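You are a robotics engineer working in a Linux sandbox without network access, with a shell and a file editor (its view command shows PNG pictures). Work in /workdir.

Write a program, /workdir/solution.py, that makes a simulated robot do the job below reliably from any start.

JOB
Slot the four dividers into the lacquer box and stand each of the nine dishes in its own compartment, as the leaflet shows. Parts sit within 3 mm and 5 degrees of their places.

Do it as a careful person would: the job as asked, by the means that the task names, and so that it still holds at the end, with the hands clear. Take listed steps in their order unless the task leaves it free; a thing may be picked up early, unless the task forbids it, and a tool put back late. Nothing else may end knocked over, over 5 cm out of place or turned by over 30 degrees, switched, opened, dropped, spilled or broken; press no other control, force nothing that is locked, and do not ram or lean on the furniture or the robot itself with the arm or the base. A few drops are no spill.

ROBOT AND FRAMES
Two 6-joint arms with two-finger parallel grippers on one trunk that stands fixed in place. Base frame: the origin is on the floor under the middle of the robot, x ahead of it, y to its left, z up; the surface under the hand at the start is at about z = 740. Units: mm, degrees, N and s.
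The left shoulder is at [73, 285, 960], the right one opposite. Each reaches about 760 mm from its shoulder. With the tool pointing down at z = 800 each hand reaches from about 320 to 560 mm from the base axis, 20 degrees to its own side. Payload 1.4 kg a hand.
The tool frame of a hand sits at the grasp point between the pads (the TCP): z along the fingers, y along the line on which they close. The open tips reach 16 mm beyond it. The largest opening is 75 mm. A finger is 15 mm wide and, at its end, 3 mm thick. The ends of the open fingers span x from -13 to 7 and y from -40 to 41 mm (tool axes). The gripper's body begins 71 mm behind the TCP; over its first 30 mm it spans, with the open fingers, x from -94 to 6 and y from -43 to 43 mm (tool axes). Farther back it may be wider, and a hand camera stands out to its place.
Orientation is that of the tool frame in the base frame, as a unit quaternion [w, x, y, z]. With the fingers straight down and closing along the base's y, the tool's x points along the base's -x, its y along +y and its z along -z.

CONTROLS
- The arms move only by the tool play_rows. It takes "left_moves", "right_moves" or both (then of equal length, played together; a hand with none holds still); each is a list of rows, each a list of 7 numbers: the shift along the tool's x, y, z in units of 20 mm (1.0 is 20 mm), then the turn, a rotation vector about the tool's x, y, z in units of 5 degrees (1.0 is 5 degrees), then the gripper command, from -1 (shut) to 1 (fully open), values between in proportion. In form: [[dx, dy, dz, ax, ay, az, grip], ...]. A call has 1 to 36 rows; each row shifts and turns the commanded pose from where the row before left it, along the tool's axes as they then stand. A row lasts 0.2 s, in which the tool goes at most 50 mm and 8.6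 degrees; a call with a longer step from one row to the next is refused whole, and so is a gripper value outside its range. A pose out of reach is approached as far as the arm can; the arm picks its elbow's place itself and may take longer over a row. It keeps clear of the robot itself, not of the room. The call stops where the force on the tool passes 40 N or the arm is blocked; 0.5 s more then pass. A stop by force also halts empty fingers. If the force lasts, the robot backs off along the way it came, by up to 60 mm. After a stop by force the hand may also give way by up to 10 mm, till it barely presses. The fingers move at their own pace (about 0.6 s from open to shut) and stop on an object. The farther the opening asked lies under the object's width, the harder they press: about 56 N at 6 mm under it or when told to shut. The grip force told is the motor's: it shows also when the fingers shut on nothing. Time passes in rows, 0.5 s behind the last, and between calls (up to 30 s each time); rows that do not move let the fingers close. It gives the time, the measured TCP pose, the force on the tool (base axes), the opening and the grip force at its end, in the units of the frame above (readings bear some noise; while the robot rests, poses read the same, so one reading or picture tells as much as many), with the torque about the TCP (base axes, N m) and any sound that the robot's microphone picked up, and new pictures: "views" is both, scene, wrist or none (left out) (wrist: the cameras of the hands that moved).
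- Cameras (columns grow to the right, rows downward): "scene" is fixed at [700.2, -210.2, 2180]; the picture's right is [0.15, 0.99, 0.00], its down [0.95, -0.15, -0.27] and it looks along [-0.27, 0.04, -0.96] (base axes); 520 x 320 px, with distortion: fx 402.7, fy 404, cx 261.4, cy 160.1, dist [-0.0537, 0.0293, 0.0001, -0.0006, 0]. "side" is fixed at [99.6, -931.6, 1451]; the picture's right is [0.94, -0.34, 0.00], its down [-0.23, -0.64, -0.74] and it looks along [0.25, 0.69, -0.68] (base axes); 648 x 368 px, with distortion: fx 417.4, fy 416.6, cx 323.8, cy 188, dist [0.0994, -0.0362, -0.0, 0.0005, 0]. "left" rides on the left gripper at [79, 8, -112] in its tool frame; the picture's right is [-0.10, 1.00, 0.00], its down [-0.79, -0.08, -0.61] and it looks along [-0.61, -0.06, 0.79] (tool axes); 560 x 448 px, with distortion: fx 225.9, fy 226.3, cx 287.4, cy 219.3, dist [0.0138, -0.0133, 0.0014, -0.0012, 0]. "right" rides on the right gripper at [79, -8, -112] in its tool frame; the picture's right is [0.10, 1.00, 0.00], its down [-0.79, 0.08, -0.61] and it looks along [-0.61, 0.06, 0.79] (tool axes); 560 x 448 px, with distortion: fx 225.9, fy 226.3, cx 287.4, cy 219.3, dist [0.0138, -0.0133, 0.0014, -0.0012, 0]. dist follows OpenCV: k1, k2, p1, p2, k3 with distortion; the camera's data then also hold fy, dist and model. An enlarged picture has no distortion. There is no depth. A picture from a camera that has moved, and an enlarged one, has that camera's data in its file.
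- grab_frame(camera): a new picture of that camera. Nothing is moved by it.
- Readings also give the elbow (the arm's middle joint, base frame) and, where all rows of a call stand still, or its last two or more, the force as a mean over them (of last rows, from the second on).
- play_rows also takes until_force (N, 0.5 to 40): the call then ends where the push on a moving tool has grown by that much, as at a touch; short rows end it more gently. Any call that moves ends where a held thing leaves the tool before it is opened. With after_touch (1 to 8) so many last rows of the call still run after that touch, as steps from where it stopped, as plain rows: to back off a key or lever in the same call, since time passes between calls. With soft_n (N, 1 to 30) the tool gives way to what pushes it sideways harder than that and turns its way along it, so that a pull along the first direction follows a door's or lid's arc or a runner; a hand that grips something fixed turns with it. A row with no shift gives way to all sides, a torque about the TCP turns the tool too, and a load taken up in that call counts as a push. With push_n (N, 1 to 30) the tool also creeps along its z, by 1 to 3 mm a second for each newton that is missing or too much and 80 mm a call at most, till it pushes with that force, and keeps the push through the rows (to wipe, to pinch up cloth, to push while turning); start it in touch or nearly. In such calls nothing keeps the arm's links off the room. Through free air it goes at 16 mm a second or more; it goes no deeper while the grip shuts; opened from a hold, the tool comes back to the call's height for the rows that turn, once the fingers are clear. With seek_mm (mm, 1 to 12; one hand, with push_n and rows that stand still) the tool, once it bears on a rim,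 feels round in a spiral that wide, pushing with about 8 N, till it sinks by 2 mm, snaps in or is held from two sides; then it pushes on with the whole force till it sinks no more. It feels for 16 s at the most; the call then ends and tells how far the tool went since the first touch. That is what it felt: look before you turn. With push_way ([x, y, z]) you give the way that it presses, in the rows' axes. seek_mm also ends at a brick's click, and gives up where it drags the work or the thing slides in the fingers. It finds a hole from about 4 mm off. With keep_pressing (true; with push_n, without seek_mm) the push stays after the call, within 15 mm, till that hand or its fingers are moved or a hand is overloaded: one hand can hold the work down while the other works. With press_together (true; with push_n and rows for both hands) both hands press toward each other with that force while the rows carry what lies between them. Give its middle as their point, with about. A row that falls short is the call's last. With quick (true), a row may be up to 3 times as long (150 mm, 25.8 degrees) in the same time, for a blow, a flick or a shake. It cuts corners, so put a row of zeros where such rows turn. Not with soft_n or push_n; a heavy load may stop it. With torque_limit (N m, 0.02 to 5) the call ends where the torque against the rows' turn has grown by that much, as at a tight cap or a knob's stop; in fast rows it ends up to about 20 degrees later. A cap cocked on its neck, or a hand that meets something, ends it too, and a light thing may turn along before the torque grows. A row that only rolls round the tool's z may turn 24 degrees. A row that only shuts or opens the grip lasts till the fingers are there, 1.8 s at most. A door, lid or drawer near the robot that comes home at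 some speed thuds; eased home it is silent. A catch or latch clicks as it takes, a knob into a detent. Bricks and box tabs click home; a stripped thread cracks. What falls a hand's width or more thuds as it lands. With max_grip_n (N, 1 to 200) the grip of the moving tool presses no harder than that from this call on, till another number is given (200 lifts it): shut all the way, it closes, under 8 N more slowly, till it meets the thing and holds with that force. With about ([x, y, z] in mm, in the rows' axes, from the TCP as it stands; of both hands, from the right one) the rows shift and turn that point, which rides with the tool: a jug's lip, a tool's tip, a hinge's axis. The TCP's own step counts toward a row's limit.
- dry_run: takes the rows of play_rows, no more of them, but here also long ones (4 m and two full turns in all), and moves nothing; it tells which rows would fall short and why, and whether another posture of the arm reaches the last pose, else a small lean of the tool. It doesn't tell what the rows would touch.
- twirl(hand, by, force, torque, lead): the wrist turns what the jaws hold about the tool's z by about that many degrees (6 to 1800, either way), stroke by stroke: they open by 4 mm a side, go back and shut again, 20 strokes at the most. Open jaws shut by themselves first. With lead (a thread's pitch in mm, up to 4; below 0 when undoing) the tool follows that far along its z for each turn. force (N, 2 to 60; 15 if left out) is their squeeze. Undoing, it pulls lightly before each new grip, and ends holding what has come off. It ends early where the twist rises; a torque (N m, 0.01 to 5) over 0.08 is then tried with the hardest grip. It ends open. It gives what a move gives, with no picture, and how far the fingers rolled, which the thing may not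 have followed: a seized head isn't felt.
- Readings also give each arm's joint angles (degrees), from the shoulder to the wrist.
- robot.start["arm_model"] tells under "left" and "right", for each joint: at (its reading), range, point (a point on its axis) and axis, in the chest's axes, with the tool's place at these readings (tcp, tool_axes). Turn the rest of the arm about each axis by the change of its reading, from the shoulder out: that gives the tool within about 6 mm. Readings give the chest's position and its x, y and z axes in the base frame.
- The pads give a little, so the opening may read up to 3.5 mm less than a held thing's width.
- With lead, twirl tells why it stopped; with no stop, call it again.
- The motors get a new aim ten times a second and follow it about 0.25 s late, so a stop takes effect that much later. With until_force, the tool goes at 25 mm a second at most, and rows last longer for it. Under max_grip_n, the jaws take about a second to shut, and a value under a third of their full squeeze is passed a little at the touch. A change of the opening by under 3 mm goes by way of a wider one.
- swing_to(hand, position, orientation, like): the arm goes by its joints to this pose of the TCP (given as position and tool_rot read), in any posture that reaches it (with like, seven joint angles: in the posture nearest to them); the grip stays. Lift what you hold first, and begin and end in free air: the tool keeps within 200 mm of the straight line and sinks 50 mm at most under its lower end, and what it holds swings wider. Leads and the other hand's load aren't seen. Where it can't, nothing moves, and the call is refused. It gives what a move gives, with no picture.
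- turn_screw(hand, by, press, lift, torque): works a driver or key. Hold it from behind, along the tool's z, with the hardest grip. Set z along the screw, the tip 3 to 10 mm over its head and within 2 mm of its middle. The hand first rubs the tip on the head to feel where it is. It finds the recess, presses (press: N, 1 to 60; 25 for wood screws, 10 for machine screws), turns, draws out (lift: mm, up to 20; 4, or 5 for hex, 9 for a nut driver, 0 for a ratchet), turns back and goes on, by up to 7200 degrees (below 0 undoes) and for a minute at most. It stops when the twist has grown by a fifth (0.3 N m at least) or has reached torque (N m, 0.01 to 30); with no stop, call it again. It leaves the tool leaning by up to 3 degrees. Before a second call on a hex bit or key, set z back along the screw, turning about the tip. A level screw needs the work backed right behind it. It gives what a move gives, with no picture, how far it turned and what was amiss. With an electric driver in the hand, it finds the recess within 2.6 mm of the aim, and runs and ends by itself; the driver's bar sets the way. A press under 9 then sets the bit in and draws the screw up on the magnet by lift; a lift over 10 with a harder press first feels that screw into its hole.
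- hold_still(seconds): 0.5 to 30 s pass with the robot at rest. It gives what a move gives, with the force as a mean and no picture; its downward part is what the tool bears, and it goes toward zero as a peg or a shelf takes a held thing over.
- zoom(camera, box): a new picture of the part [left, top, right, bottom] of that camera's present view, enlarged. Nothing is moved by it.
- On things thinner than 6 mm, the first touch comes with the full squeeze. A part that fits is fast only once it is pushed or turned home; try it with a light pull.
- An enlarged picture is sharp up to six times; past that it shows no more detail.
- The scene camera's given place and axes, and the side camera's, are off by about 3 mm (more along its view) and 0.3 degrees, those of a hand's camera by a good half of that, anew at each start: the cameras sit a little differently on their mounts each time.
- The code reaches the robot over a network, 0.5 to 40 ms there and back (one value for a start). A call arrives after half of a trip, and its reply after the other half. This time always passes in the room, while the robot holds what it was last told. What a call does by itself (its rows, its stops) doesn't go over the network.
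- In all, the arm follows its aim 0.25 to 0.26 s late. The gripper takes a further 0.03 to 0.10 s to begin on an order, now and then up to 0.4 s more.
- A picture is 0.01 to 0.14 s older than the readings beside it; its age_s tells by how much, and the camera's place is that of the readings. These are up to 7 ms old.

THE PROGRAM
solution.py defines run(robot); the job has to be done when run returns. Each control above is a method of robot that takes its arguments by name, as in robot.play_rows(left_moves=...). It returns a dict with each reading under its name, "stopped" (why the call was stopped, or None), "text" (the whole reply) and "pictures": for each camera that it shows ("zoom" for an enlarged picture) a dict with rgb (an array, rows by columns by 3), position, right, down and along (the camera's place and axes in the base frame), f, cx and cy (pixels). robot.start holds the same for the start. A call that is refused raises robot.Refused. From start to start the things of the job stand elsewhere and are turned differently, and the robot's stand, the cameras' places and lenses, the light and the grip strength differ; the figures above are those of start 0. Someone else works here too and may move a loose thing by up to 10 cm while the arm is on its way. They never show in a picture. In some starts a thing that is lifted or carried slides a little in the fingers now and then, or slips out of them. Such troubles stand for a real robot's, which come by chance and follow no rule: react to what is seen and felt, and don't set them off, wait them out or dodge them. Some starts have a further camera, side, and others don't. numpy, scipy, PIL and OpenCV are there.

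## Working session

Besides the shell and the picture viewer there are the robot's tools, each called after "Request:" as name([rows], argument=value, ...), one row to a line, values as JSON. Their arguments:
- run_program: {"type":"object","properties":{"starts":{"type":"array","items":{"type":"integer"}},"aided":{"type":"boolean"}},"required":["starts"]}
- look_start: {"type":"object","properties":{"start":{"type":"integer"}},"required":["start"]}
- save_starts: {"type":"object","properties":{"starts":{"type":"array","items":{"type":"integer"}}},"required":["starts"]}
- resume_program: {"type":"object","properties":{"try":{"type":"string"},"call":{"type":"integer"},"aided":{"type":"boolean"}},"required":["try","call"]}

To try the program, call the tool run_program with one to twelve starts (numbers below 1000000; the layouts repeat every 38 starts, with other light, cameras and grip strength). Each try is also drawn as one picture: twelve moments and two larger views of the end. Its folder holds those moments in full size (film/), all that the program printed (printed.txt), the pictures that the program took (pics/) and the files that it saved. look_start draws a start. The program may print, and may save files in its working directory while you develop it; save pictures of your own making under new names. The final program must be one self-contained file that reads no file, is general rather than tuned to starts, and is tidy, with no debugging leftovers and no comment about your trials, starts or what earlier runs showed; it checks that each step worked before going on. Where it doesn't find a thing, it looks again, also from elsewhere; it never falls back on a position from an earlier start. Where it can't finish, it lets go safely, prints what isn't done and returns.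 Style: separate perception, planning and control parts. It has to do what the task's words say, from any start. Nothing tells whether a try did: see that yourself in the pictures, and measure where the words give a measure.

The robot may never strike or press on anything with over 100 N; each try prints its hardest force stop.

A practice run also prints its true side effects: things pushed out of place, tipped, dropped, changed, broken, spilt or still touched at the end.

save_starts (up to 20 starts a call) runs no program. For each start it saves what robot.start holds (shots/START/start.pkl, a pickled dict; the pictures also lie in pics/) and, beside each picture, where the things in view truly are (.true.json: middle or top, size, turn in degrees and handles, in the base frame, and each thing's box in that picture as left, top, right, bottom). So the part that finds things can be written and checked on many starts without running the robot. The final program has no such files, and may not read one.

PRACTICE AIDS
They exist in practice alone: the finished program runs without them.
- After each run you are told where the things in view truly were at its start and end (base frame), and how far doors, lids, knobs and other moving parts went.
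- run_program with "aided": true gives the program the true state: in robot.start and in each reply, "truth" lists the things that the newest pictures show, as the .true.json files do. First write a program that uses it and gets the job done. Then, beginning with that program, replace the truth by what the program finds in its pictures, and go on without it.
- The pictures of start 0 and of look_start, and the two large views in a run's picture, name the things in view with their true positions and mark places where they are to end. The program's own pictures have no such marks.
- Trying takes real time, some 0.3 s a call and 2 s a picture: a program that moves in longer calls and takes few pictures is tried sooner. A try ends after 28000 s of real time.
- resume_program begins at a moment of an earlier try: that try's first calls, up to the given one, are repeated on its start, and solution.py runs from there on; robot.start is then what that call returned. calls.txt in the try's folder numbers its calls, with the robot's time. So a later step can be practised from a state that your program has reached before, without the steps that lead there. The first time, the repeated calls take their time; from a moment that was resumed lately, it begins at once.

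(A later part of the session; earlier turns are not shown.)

```bash
cd /workdir; cat src/p0_base.py src/p4_plan.py
```

```text
"""Fill the New Year box: four dividers into their slots, then nine dishes into their compartments.

The fixed camera gives the layout of the table. The hand cameras give the true pose of the hand, the box and
the held part, by fitting the known shapes to edges in the picture, and every fine move is closed over them.
Lengths are in mm, angles in degrees, poses are 4 x 4 matrices.
"""
import itertools
from dataclasses import dataclass, field, replace
from functools import partial

import cv2
import numpy as np
from scipy.optimize import least_squares
from scipy.sparse.csgraph import dijkstra
from scipy.spatial.transform import Rotation

# ======================================================================================================
# The parts, the robot and plain geometry
# ======================================================================================================

TABLE_Z, TRAY_Z = 740.0, 744.0
WORK_AREA = ((60, -720), (980, 620))
WALL_Y = 660.0                              # the wall on the robot's left is no nearer than this

# The box's frame lies in the middle of its underside, with x toward the back row.
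BOX_OUTER, BOX_INNER, BOX_LINER = 122.55, 119.2, 115.7
BOX_TOP, BOX_FLOOR = 30.0, 7.0
SLOT_AT, SLOT_HALF = 39.5, 2.8

# A divider's frame lies in the middle of its lower edge, with x along it.
BAR_HALF, BAR_SIDE, BAR_TOP = 118.5, 2.5, 23.0
NOTCH_MOUTH = 4.9
BAR_CLIP = ((78, -7, 0), (100, 7, 9))       # the tray holds each end in such a clip

# A dish's frame lies in the middle of its foot.
DISH_RADIUS, DISH_MOUTH, DISH_RIM, DISH_TOP = 25.7, 22.7, 35.5, 40.0
DISH_HIP, DISH_FOOT = (24.3, 7.7), (19.0, 0.2)      # radius and height of the wall's lower edge and of the foot ring
DISH_MIDDLE = np.array([0.0, 0.0, 26.0])            # where the pads take it
DISH_WEIGHT = 0.8
FALLEN = 8.0                                        # tilted by more than this, it does not stand on its foot

# The leaflet's frame lies in the middle of its lower edge, with x toward its back.
LEAFLET_HALF, LEAFLET_LENGTH, LEAFLET_LEAN = 210.0, 297.0, 27.0

# The arm: first axis, shoulder offset, upper arm, forearm (with its crank), wrist link and wrist centre to TCP.
ARM_ROOT = {"left": np.array([60.0, 300.0, 960.0]), "right": np.array([60.0, -300.0, 960.0])}
SHOULDER, UPPER_ARM, FOREARM, CRANK, WRIST = 20.0, 264.0, 252.24, 13.76, 74.0
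WRIST_TO_TCP = np.array([44.0, 0.0, 166.33])
JOINT_MIN = np.array([-148.0, -88.0, CRANK, -88.0, -88.0, -118.0])
JOINT_MAX = np.array([148.0, 118.0, 175.0, 88.0, 88.0, 118.0])
TOOL_DOWN = np.diag([-1.0, 1.0, -1.0])
FULL_OPENING = 75.0
HAND_CAMERA = np.array([82.0, 0.0, -116.0])
ARM_PLATE = ((-65, -420, 833), (166, 420, 893))     # the arms stand on it; the robot keeps 9 mm clear of it

# A finger in sections, from its tip up: z, least x and thickness. Its edge toward the camera is straight.
FINGER = np.array([[16, -6, 3], [0, -22, 6], [-20, -45, 12], [-45, -95, 21], [-57, -95, 24]], float)
FINGER_FRONT = 6.5

X, Y, Z = np.eye(3)
inv = np.linalg.inv


def turn(vector):
    """Rotation matrices from rotation vectors."""
    return Rotation.from_rotvec(np.array(vector, float), degrees=True).as_matrix()


def turn_of(matrix):
    """The rotation vector of a rotation or a pose."""
    return Rotation.from_matrix(np.array(matrix[..., :3, :3])).as_rotvec(degrees=True)


def pose(position=(0, 0, 0), rotation=np.eye(3)):
    position = np.asarray(position, float)
    result = np.zeros(np.broadcast_shapes(position.shape[:-1], rotation.shape[:-2]) + (4, 4))
    result[..., :3, :3], result[..., :3, 3], result[..., 3, 3] = rotation, position, 1.0
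    return result


def level_pose(position, yaw):
    return pose(position, turn(Z * yaw))


def nudge(step):
    """The pose for a small shift and turn, given as six numbers."""
    return pose(step[:3], turn(step[3:6]))


def raised(frame, height):
    return pose(Z * height) @ frame


def apply(frame, points):
    return np.asarray(points, float) @ frame[:3, :3].T + frame[:3, 3]


def bearing(vector):
    return np.degrees(np.arctan2(vector[1], vector[0]))


def yaw_of(frame):
    return bearing(frame[:3, 0])


def tilt_of(frame):
    return np.degrees(np.arccos(np.clip(frame[2, 2], -1, 1)))


def distance(first, second):
    return np.linalg.norm((first - second)[:3, 3])


def upright(dish):
    """The pose of a dish if it were set upright about its middle."""
    return pose(apply(dish, DISH_MIDDLE) - DISH_MIDDLE)


def unit(vectors):
    return vectors / (np.linalg.norm(vectors, axis=-1, keepdims=True) + 1e-12)


def circle(count):
    angles = np.arange(count) * 2 * np.pi / count
    return np.stack([np.cos(angles), np.sin(angles), 0 * angles], -1)


def forward(side, joints):
    """The tool's pose for the joints: swing, shoulder, elbow, wrist pitch, wrist side, roll."""
    swing, shoulder, elbow, pitch, sideways, roll = joints
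    links = np.radians([shoulder, shoulder + elbow - CRANK, shoulder + elbow + pitch])
    lengths = np.array([UPPER_ARM, FOREARM, WRIST])
    plane, nod, tip, spin = turn([Z * swing, Y * (shoulder + elbow + pitch - 180), X * sideways, Z * roll])
    wrist = ARM_ROOT[side] + plane @ [SHOULDER + lengths @ np.sin(links), 0, lengths @ np.cos(links)]
    rotation = plane @ nod @ tip @ spin @ TOOL_DOWN
    return pose(wrist + rotation @ WRIST_TO_TCP, rotation)


def inverse(side, tool):
    """The joints for one or many tool poses; NaN where the arm is too short."""
    wrist = tool[..., :3, 3] - tool[..., :3, :3] @ WRIST_TO_TCP - ARM_ROOT[side]
    swing = np.arctan2(wrist[..., 1], wrist[..., 0])
    hand = turn(-np.degrees(swing)[..., None] * Z) @ tool[..., :3, :3] @ TOOL_DOWN
    nod = np.arctan2(hand[..., 0, 2], hand[..., 2, 2])
    sideways = -np.arcsin(np.clip(hand[..., 1, 2], -1, 1))
    roll = np.arctan2(hand[..., 1, 0], hand[..., 1, 1])
    out = np.hypot(wrist[..., 0], wrist[..., 1]) - SHOULDER + WRIST * np.sin(nod)
    up = wrist[..., 2] + WRIST * np.cos(nod)
    cosine = (out ** 2 + up ** 2 - UPPER_ARM ** 2 - FOREARM ** 2) / (2 * UPPER_ARM * FOREARM)
    bend = np.arccos(np.where(np.abs(cosine) <= 1, cosine, np.nan))
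    shoulder = np.arctan2(out, up) - np.arctan2(FOREARM * np.sin(bend), UPPER_ARM + FOREARM * np.cos(bend))
    elbow = bend + np.radians(CRANK)
    return np.degrees(np.stack([swing, shoulder, elbow, nod - shoulder - elbow + np.pi, sideways, roll], -1))


def twist(start, end):
    """The shift and the turn, in base axes, that lead from one pose to another."""
    return np.concatenate([end[:3, 3] - start[:3, 3], turn_of(end[:3, :3] @ start[:3, :3].T)])


def joint_jacobian(place, joints):
    here = place(joints)
    return np.stack([twist(here, place(joints + 0.01 * axis)) for axis in np.eye(6)], 1) / 0.01


# ======================================================================================================
# Planning: what goes where, how to hold it, and by which way
# ======================================================================================================

# The leaflet's steps, in the box's frame: plain dividers across, black ones over them, then the dishes row by row.
SLOTS = ([("plain", level_pose((x, 0, BOX_FLOOR), 90)) for x in (SLOT_AT, -SLOT_AT)]
         + [("black", level_pose((0, y, BOX_FLOOR), 0)) for y in (-SLOT_AT, SLOT_AT)])
ROWS = (("black bean", "egg roll", "kelp roll"), ("fish cake", "prawn", "chestnut"),
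        ("lotus root", "salmon roe", "carrot"))
CELLS = {name: pose((2 * SLOT_AT * (1 - row), 2 * SLOT_AT * (1 - column), BOX_FLOOR))
         for row, names in enumerate(ROWS) for column, name in enumerate(names)}

PARKED = {"left": np.array([55.0, -10, 115, 75, 0, 0]), "right": np.array([-100.0, -10, 115, 75, 0, 0])}
# Views of the box for calibration: ahead of its middle, aside, above the table, turned, and least lean.
CALIBRATION_VIEWS = ((-20, 0, 165, 0, 5), (0, 20, 140, 50, 5), (0, -20, 130, -50, 5), (-10, 0, 90, 0, -5),
                     (50, 0, 90, 0, 30), (-30, 50, 85, 30, 0), (-30, -50, 85, -30, 0), (-70, 0, 90, 0, 15))
# Views of a single dish: how far beyond it the fingers hang, and how the hand is turned.
CLOSE_VIEWS = ((0, 0), (20, 50), (20, -50), (60, 85), (60, -85), (100, 85), (100, -85), (-50, 0), (-100, 0), (-160, 0), (-220, 0))
HALF_TURN = level_pose((0, 0, 0), 180)
BAR_OPENING, BAR_RELEASE, DISH_OPENING = 26.0, 14.0, 63.0
BAR_SLOPE = 3.0                 # a divider goes in with the end under the camera lower by this angle


def title(name):
    return f"{name} {'dish' if name in CELLS else 'divider'}"


@dataclass
class Layout:
    """Where the things are believed to be."""
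    box: np.ndarray = None
    leaflet: np.ndarray = None
    racked: list = field(default_factory=list)      # loose dividers, as (kind, pose)
    filled: list = field(default_factory=list)      # dividers that are in, as (kind, pose in the box's frame)
    dishes: dict = field(default_factory=dict)
    placed: set = field(default_factory=set)        # dishes that were seen to stand in their places
    spots: list = field(default_factory=list)       # where a dish could stand, if nothing else does
    table: np.ndarray = None

    def on_table(self, point):
        return np.all((point[:2] > self.table[0] - 20) & (point[:2] < self.table[1] + 20))

    def in_box(self, points, margin=0.0):
        return np.abs(apply(inv(self.box), points)[..., :2]).max(-1) < BOX_OUTER + margin

    def has_room(self, name, place):
        return all(distance(upright(frame), place) > 58 for other, frame in self.dishes.items() if other != name)

    def rests(self, name, near, cells=True):
        """Free places where this dish can be put down for a while, the nearest first."""
        places = [spot for spot in self.spots if not self.in_box(spot[:3, 3], DISH_RADIUS + 10)]
        places += [self.box @ cell for other, cell in CELLS.items() if other != name and cells]
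        return sorted(filter(partial(self.has_room, name), places), key=partial(distance, near))

    def beside(self, bar):
        """A place on the tray between the clips of this divider and the next ones, on the side with more room."""
        return max((bar @ pose(side * 25 * Y) for side in (-1, 1)),
                   key=lambda place: min((distance(place, other) for _, other in self.racked), default=0))

    def solids(self, model, without=None):
        """What is in an arm's way."""
        wall = ((BOX_LINER, -BOX_OUTER, 0), (BOX_OUTER, BOX_OUTER, BOX_TOP))
        bar = ((-BAR_HALF, -BAR_SIDE, 0), (BAR_HALF, BAR_SIDE, BAR_TOP))
        solids = [Solid(np.eye(4), (-2000, -2000, 0), (2000, 2000, TABLE_Z - 2)), Solid(model.base, *ARM_PLATE, 9),
                  Solid(np.eye(4), (-2000, WALL_Y, 0), (2000, 2000, 2000))]
        if self.box is not None:
            solids += [Solid(self.box @ level_pose((0, 0, 0), 90 * quarter), *wall) for quarter in range(4)]
            solids += [Solid(self.box @ frame, *bar) for _, frame in self.filled]
        for _, frame in self.racked:
            solids += [Solid(frame, *bar), Solid(frame, *BAR_CLIP), Solid(frame @ HALF_TURN, *BAR_CLIP)]
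        solids += [Solid(frame, (0, 0, 0), (0, 0, DISH_TOP), DISH_RADIUS)
                   for name, frame in self.dishes.items() if name != without]
        if self.leaflet is not None:
            sheet = self.leaflet @ pose(rotation=turn(Y * LEAFLET_LEAN))
            solids.append(Solid(sheet, (-3, -LEAFLET_HALF - 3, 0), (15, LEAFLET_HALF + 3, LEAFLET_LENGTH + 10)))
        return solids


@dataclass
class Solid:
    """A cuboid between two corners, widened sideways by a radius."""
    frame: np.ndarray
    low: tuple
    high: tuple
    radius: float = 0.0

    def distance(self, points):
        local = (points - self.frame[:3, 3]) @ self.frame[:3, :3]
        x, y, up = np.moveaxis(np.maximum(self.low - local, local - self.high), -1, 0)
        out = np.hypot(np.maximum(x, 0), np.maximum(y, 0)) + np.minimum(np.maximum(x, y), 0) - self.radius
        return np.hypot(np.maximum(out, 0), np.maximum(up, 0)) + np.minimum(np.maximum(out, up), 0)


@dataclass
class Grasp:
    tool: np.ndarray        # the tool's pose in the part's frame
    cost: float
    firm: bool = True       # good for a long way and for an exact end
    short: float = 0.0      # by how much the fingers should go farther, if the arm is long enough


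@dataclass
class Station:
    """How a hand stands at one end of a move."""
    spin: np.ndarray        # how the grasp is turned on the part, as a pose
    way: np.ndarray         # the shift by which it comes and leaves


@dataclass
class Move:
    side: str
    grasp: Grasp
    pick: Station
    cost: float
    stopover: np.ndarray = None     # where a dish is put down to be taken anew


@dataclass
class Load:
    """The part in the hand."""
    name: str               # a dish's name or a divider's kind
    pose: np.ndarray        # in the tool's frame
    grasp: Grasp
    stopover: np.ndarray = None
    setbacks: int = 0

    def corners(self, tool):
        return apply(tool @ self.pose, DISH_HULL if self.name in CELLS else BAR_HULL)

    def balls(self):
        balls = DISH_BALLS if self.name in CELLS else BAR_BALLS
        return np.column_stack([apply(self.pose, balls[:, :3]), balls[:, 3]])


def hand_pose(point, yaw=0.0, lean=0.0, bank=0.0, pad=(0, 0, 0)):
    """The tool's pose that brings the place pad on the fingers to point. A positive lean lowers the camera."""
    rotation = turn(Z * yaw) @ turn(X * bank) @ turn(-Y * lean) @ TOOL_DOWN
    return pose(point - rotation @ np.asarray(pad, float), rotation)


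def hand_balls(side, opening):
    """The hand as balls (x, y, z, radius) in the tool's frame, a small margin included."""
    balls = [(*HAND_CAMERA + Y * (8 if side == "left" else -8), 16), (55, 0, -117, 12), (28, 0, -117, 12),
             (-44, -20, -72, 36), (-44, 20, -72, 36), (-44, 0, -120, 38), (-44, 0, -166, 42)]
    balls += [(x, y, z, 5) for x in (-94, -44, 6) for y in (-43, 0, 43) for z in (-62, -100)]
    for z in (16, 8, 0, -10, -20, -32, -45, -57):
        back, thickness = (np.interp(-z, -FINGER[:, 0], FINGER[:, k]) for k in (1, 2))
        balls += [(x, sign * (opening / 2 + y), z, 1.5 - z / 25) for sign in (-1, 1)
                  for x, y in ((back, 0), (back, thickness), ((back + FINGER_FRONT) / 2, thickness),
                               (FINGER_FRONT, thickness), (FINGER_FRONT, 0))]
    return np.array(balls, float)


# A divider is given room for its far end to sag on the way.
BAR_BALLS = np.array([(x, 0, min(3, -4 - x / 8), 5) for x in np.linspace(-BAR_HALF, BAR_HALF, 25)])
DISH_BALLS = np.array([(*point, 6) for height in (6, 31) for point in circle(12) * 20 + height * Z])


def clearance(tools, balls, solids):
    """The least gap between the balls and the solids, for each tool pose."""
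    centres = np.einsum("nij,bj->nbi", tools[:, :3, :3], balls[:, :3]) + tools[:, None, :3, 3]
    gaps = np.full(len(tools), 50.0)
    for solid in solids:
        near = solid.distance(tools[:, :3, 3]) < 230
        gaps[near] = np.minimum(gaps[near], (solid.distance(centres[near]) - balls[:, 3]).min(1))
    return gaps


def strain(model, tools):
    """How awkward the postures for these poses are; infinite for those that the arm cannot hold steadily."""
    joints = model.joints(tools)
    _, _, elbow, pitch, sideways, roll = np.moveaxis(np.abs(joints), -1, 0)
    excess = np.stack([(model.least_elbow + 32 - elbow) / 14, (elbow - 135) / 15, (pitch - 78) / 6, sideways / 35, (roll - 90) / 20])
    possible = (joints > JOINT_MIN + 2).all(-1) & (joints < JOINT_MAX - 2).all(-1) & (elbow > model.least_elbow)
    unlucky = sum(4 * np.exp(-(((joints - posture) / 15) ** 2).sum(-1)) for posture in model.setbacks)
    return np.where(possible, (np.maximum(excess, 0) ** 2).sum(0) + unlucky, np.inf)


def screened(model, tools, points):
    """Whether the arms' plate is in the way, or nearly, when the hand's camera looks from these poses at these points."""
    cameras = tools[..., :3, :3] @ HAND_CAMERA + tools[..., :3, 3]
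    return Solid(model.base, *ARM_PLATE).distance(np.linspace(cameras, points, 12)).min(0) < 8


def stations(model, place, grasps, spins, ways, balls, solids, spin_costs=0.0):
    """For each grasp, the cost of holding a part at this place, and the best way to stand there."""
    tools = place @ spins @ np.array([grasp.tool for grasp in grasps])[:, None]

    def add_cost(cost, shift, weight):
        open_ = np.isfinite(cost)
        if open_.any():
            cost[open_] += weight * strain(model, pose(shift) @ tools[open_])
            open_ = np.isfinite(cost)
            gaps = clearance(pose(shift) @ tools[open_], balls, solids)
            cost[open_] += np.where(gaps < 0, np.inf, 2 * weight * np.exp(-np.abs(gaps) / 4))
        return cost

    there = add_cost(np.zeros(tools.shape[:2]) + spin_costs, np.zeros(3), 1.0)
    costs, chosen = np.full(len(grasps), np.inf), [None] * len(grasps)
    for rank, way in enumerate(ways):
        total = np.where(np.isinf(costs)[:, None], there + 3 * rank, np.inf)
        total = add_cost(add_cost(total, way, 0.2), way / 2, 0.1)
        left = tools[np.isfinite(total)]
        total[np.isfinite(total)] += np.where(screened(model, pose(way) @ left, left[:, :3, 3]), np.inf, 0)
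        for index in np.flatnonzero(np.isfinite(total).any(1)):
            costs[index], chosen[index] = total[index].min(), Station(spins[total[index].argmin()], way)
    return costs, chosen


def viewpoint(model, layout, point, yaw, least_lean):
    """An easy and clear pose for looking down from about this point, or None."""
    tools = np.array([hand_pose(point, yaw, lean) for lean in sorted(range(least_lean, 50, 5), key=abs)])
    easy = (strain(model, tools) < 2) & (clearance(tools, hand_balls(model.side, FULL_OPENING), layout.solids(model)) > 18)
    return tools[easy.argmax()] if easy.any() else None


def calibration_views(model, layout):
    """Poses for looking at the box, each chosen with the model as it has been learnt by then."""
    frame = level_pose(layout.box[:3, 3], bearing(layout.box[:3, 3] - ARM_ROOT[model.side]))
    tools = (viewpoint(model, layout, apply(frame, (ahead, aside, height)), yaw_of(frame) + yaw, least_lean)
             for ahead, aside, height, yaw, least_lean in CALIBRATION_VIEWS)
    return (tool for tool in tools if tool is not None)


def lookouts(model, layout):
    """Poses from which the hand's camera covers the table as far as the arm reaches."""
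    root, outward = ARM_ROOT[model.side], np.sign(ARM_ROOT[model.side][1])
    tools = [viewpoint(model, layout, apply(level_pose(root, outward * yaw), (reach, 0, -30)), outward * yaw, 0)
             for yaw, reach in ((25, 320), (-15, 300), (-55, 360), (-50, 480), (-15, 470), (20, 470))]
    return [tool for tool in tools if tool is not None]


def close_views(models, layout, point):
    """Hands and poses from which a camera sees this point from near by, past the arms' plate."""
    views = []
    for side in sorted(models, key=lambda side: abs(np.linalg.norm(point - ARM_ROOT[side]) - 430)):
        frame = level_pose(point, bearing(point - ARM_ROOT[side]))
        for ahead, yaw in CLOSE_VIEWS:
            tool = viewpoint(models[side], layout, apply(frame, (ahead, 0, 85)), yaw_of(frame) + yaw, -10)
            if tool is not None and not screened(models[side], pose(-20 * X) @ tool, point - 20 * X):
                views.append((side, tool))
    return views


def side_views(model, layout, bar):
    """Poses from which the camera sees this divider whole and from the side, where its height shows."""
    inward = np.copysign(1, (inv(bar) @ layout.box)[1, 3])
    tools = [viewpoint(model, layout, apply(bar, (along, inward * aside, height)), yaw_of(bar) - inward * yaw, -10)
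             for along, aside, height, yaw in ((-10, 80, 90, 20), (-10, -70, 90, -20), (-30, 85, 80, 0),
                                               (-30, -75, 80, 0), (-50, 50, 80, 0))]
    return [tool for tool in tools if tool is not None]


def showing_pose(grasp):
    """The tool's pose for a divider over its slot, so far inward that its end is seen against the box's floor."""
    camera_beyond_end = -BAR_HALF - apply(grasp.tool, HAND_CAMERA)[0]
    return pose(X * np.clip(16 - 0.45 * camera_beyond_end, 0, 22)) @ grasp.tool


def entry_pose(depth, gap, aside, slope, swing):
    """A divider on its way in, in its slot's frame: its low corner is depth under the rim and gap from the wall."""
    return pose((gap - BOX_INNER, aside, BOX_TOP - BOX_FLOOR - depth), turn((0, -slope, swing))) @ pose(X * BAR_HALF)


def between_pads(part, height):
    """A part's pose in the tool's frame once the pads have closed on it at this height and set it straight."""
    up = unit(part[:3, 2] * [1, 0, 1])
    return pose(apply(part, Z * height) * [1, 0, 1] - up * height, np.column_stack([np.cross(Y, up), Y, up]))


# How a divider stands in its slot's frame when one end or both have stayed on the rim.
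HIGH_STANDS = [pose(Z * height, turn(Y * slope)) for height, slope in ((12, 5.6), (12, -5.6), (23, 0))]

# A divider is held near one end, so that the camera looks straight down on that end and its slot.
BAR_GRASPS = [Grasp(hand_pose((-offset, 0, height), lean=lean, pad=8 * Z),
                    ((lean + 5) / 22) ** 2 + ((offset - 55) / 25) ** 2 + (height - 17) / 4)
              for lean in range(-15, 46, 5) for offset in (55, 62, 69, 78, 90, 106) for height in (17, 22)]

# A dish is held across its middle. Fingertips alone draw a far one nearer, and a banked hand reaches under the plate.
DISH_GRASPS = ([Grasp(hand_pose(height * Z, lean=lean, pad=8 * Z), (lean / 28) ** 2 + (height - 26) / 4)
                for lean in range(-25, 51, 5) for height in (26, 31)]
               + [Grasp(hand_pose((5 - short, 0, height), lean=lean, pad=(3, 0, 16)), cost + (short / 4.5) ** 3, False, short)
                  for lean, height, cost in ((50, 26, 7), (56, 26, 8), (59, 28, 9), (62, 30, 10), (64, 33, 12), (65, 35, 18))
                  for short in range(0, 22, 3)]
               + [Grasp(hand_pose(height * Z, lean=lean, bank=bank, pad=8 * Z), (bank / 8) ** 2 + height / 8, False)
                  for lean in (-40, -30, -20) for bank in (-20, 0, 20) for height in (28, 35)])
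BAR_WAYS = (58 * Z, 58 * Z - 12 * X)
DISH_WAYS = (50 * Z, 50 * Z - 12 * X, 36 * Z + 36 * X)


def bar_stations(model, layout, place, grasps, opening):
    return stations(model, place, grasps, np.array([np.eye(4), HALF_TURN]), BAR_WAYS,
                    hand_balls(model.side, opening), layout.solids(model))


def plan_bar(models, layout, index, slot):
    """The best way to take one of the standing dividers for this slot, or None."""
    moves, bar = [], layout.racked[index][1]
    afterwards = replace(layout, racked=layout.racked[:index] + layout.racked[index + 1:])
    for side, model in models.items():
        pick_costs, picks = bar_stations(model, layout, bar, BAR_GRASPS, BAR_OPENING)
        costs = 0.5 * pick_costs + bar_stations(model, afterwards, layout.box @ slot, BAR_GRASPS, BAR_RELEASE)[0]
        moves += [Move(side, grasp, pick, grasp.cost + cost)
                  for grasp, pick, cost in zip(BAR_GRASPS, picks, costs) if np.isfinite(cost)]
    return min(moves, key=lambda move: move.cost, default=None)


def dish_stations(model, layout, name, dish, grasps, rolls=(0,)):
    """The pads may take a dish from any side. A fallen one may stay somewhat askew, since it then tips onto its foot."""
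    fallen, balls = tilt_of(dish) > FALLEN, hand_balls(model.side, DISH_OPENING)
    yaws, rolls, skews = np.array(list(itertools.product(range(-180, 180, 10), rolls, range(-26, 27, 13) if fallen else (0,)))).T
    turns = (dish[:3, :3] if fallen else np.eye(3)) @ turn(np.outer(yaws, Z)) @ turn(np.outer(rolls + skews, Y))
    costs = (skews / 13) ** 2
    if fallen:
        balls = np.concatenate([balls, hand_balls(model.side, 2 * DISH_RADIUS + 2)])
        camera_heights = np.array([grasp.tool[:3, :3] @ HAND_CAMERA for grasp in grasps]) @ turns[:, 2].T
        costs = costs + (np.maximum(60 - camera_heights, 0) / 20) ** 2
    return stations(model, upright(dish), grasps, pose(DISH_MIDDLE, turns) @ pose(-DISH_MIDDLE), DISH_WAYS,
                    balls, layout.solids(model, name), costs)


def plan_rest(model, layout, load, places):
    """The first of these places where the hand can put its load down, turned to suit the hand, and the way there."""
    for place in places:
        if load.name in CELLS:
            place = upright(place)
            (put,) = dish_stations(model, layout, load.name, place, [load.grasp])[1]
        else:
            (put,) = bar_stations(model, layout, place, [load.grasp], BAR_RELEASE)[1]
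        if put:
            return place @ put.spin, put.way
    return None


def plan_dish(models, layout, name, rests=()):
    """The first of the cheapest moves that bring a dish to its compartment, by way of these resting places, or None."""
    places = [layout.dishes[name], layout.box @ CELLS[name], *rests]
    if not layout.has_room(name, places[1]):
        return None
    holding = np.array([grasp.cost for grasp in DISH_GRASPS])
    loose = np.array([not grasp.firm for grasp in DISH_GRASPS])
    points = np.array([place[:3, 3] for place in places])
    lengths = np.linalg.norm(points[:, None] - points, axis=-1)[..., None]
    effort = 5 + holding + lengths * np.where(loose, 0.04, 0.002) + 15 * (layout.in_box(points)[:, None] & loose)
    effort[:, 1] += holding
    sides, steps, picks = list(models), [], []
    for side in sides:
        costs, chosen = zip(*(dish_stations(models[side], layout, name, place, DISH_GRASPS) for place in places))
        steps.append(0.6 * np.array(costs)[:, None] + costs + effort)
        picks.append(chosen[0])
    steps = np.stack(steps, 2)
    totals, onward = dijkstra(steps.min((2, 3)).T, indices=1, return_predecessors=True)
    if onward[0] < 0:
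        return None
    hand, index = np.unravel_index(steps[0, onward[0]].argmin(), steps.shape[2:])
    return Move(sides[hand], DISH_GRASPS[index], picks[hand][index], totals[0], places[onward[0]] if onward[0] > 1 else None)


def plan_turning(models, layout, name):
    """For a fallen dish that cannot be righted as it lies: a move that lays it on its side within easy reach, or None."""
    moves = []
    for side, model in models.items():
        pick_costs, picks = dish_stations(model, layout, name, layout.dishes[name], DISH_GRASPS, rolls=(-90, 90))
        for rest in layout.rests(name, pose(ARM_ROOT[side] + 340 * X))[:4]:
            costs = pick_costs + dish_stations(model, layout, name, rest, DISH_GRASPS)[0]
            moves += [Move(side, grasp, pick, grasp.cost + cost, rest)
                      for grasp, pick, cost in zip(DISH_GRASPS, picks, costs) if np.isfinite(cost)]
    return min(moves, key=lambda move: move.cost, default=None)


def glide(model, start, end, arch=0.0, held=None, pace=1.0):
    """Postures from one to another, one a row. The tool's height changes evenly, and a held part keeps its tilt."""
    first, last = model.tool(start), model.tool(end)
    rows = max(np.abs(end - start).max() / 4, np.linalg.norm((last - first)[:3, 3]) / 25, arch / 8) / pace
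    shares = np.sin(np.linspace(0, np.pi / 2, int(rows + np.sqrt(rows)) + 3)[1:]) ** 2
    path = start + np.outer(shares, end - start)
    if rows * pace < 3:
        return path
    for joints, share in zip(path[:-1], shares):
        tool, righting = model.tool(joints), np.zeros(3)
        rise = first[2, 3] + share * (last - first)[2, 3] + arch * np.sin(np.pi * share) ** 0.6 - tool[2, 3]
        if held is not None:
            up = unit(((first + share * (last - first)) @ held)[:3, 2])
            righting = np.degrees(np.cross((tool @ held)[:3, 2], up))
        free = [1, 3, 4, 5]
        joints[free] += np.linalg.solve(joint_jacobian(model.tool, joints)[2:, free], [rise, *righting])
    return np.clip(path, JOINT_MIN + 1, JOINT_MAX - 1)


def route(model, start, end, balls, solids, held=None):
    """The plainest path between two postures that keeps clear, or None."""
    def gaps(path):
        return clearance(np.array([model.tool(joints) for joints in path]), balls, solids)

    needed = min(3.0, gaps([start, end]).min() - 1)
    for arch in (0, 15, 35, 70):
        path = glide(model, start, end, arch, held)
        if gaps(path).min() >= needed:
            return path
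    for share, (shoulder, elbow) in itertools.product((0.5, 0.0, 1.0), ((15, 100), (10, 85), (25, 75))):
        via = start + share * (end - start)
        via[1:4] = shoulder, elbow, min(via[1:4].sum() - shoulder - elbow, 86)
        path = np.concatenate([glide(model, start, via, 0, held), glide(model, via, end, 0, held)])
        if gaps(path).min() >= needed:
            return path
    return None
```

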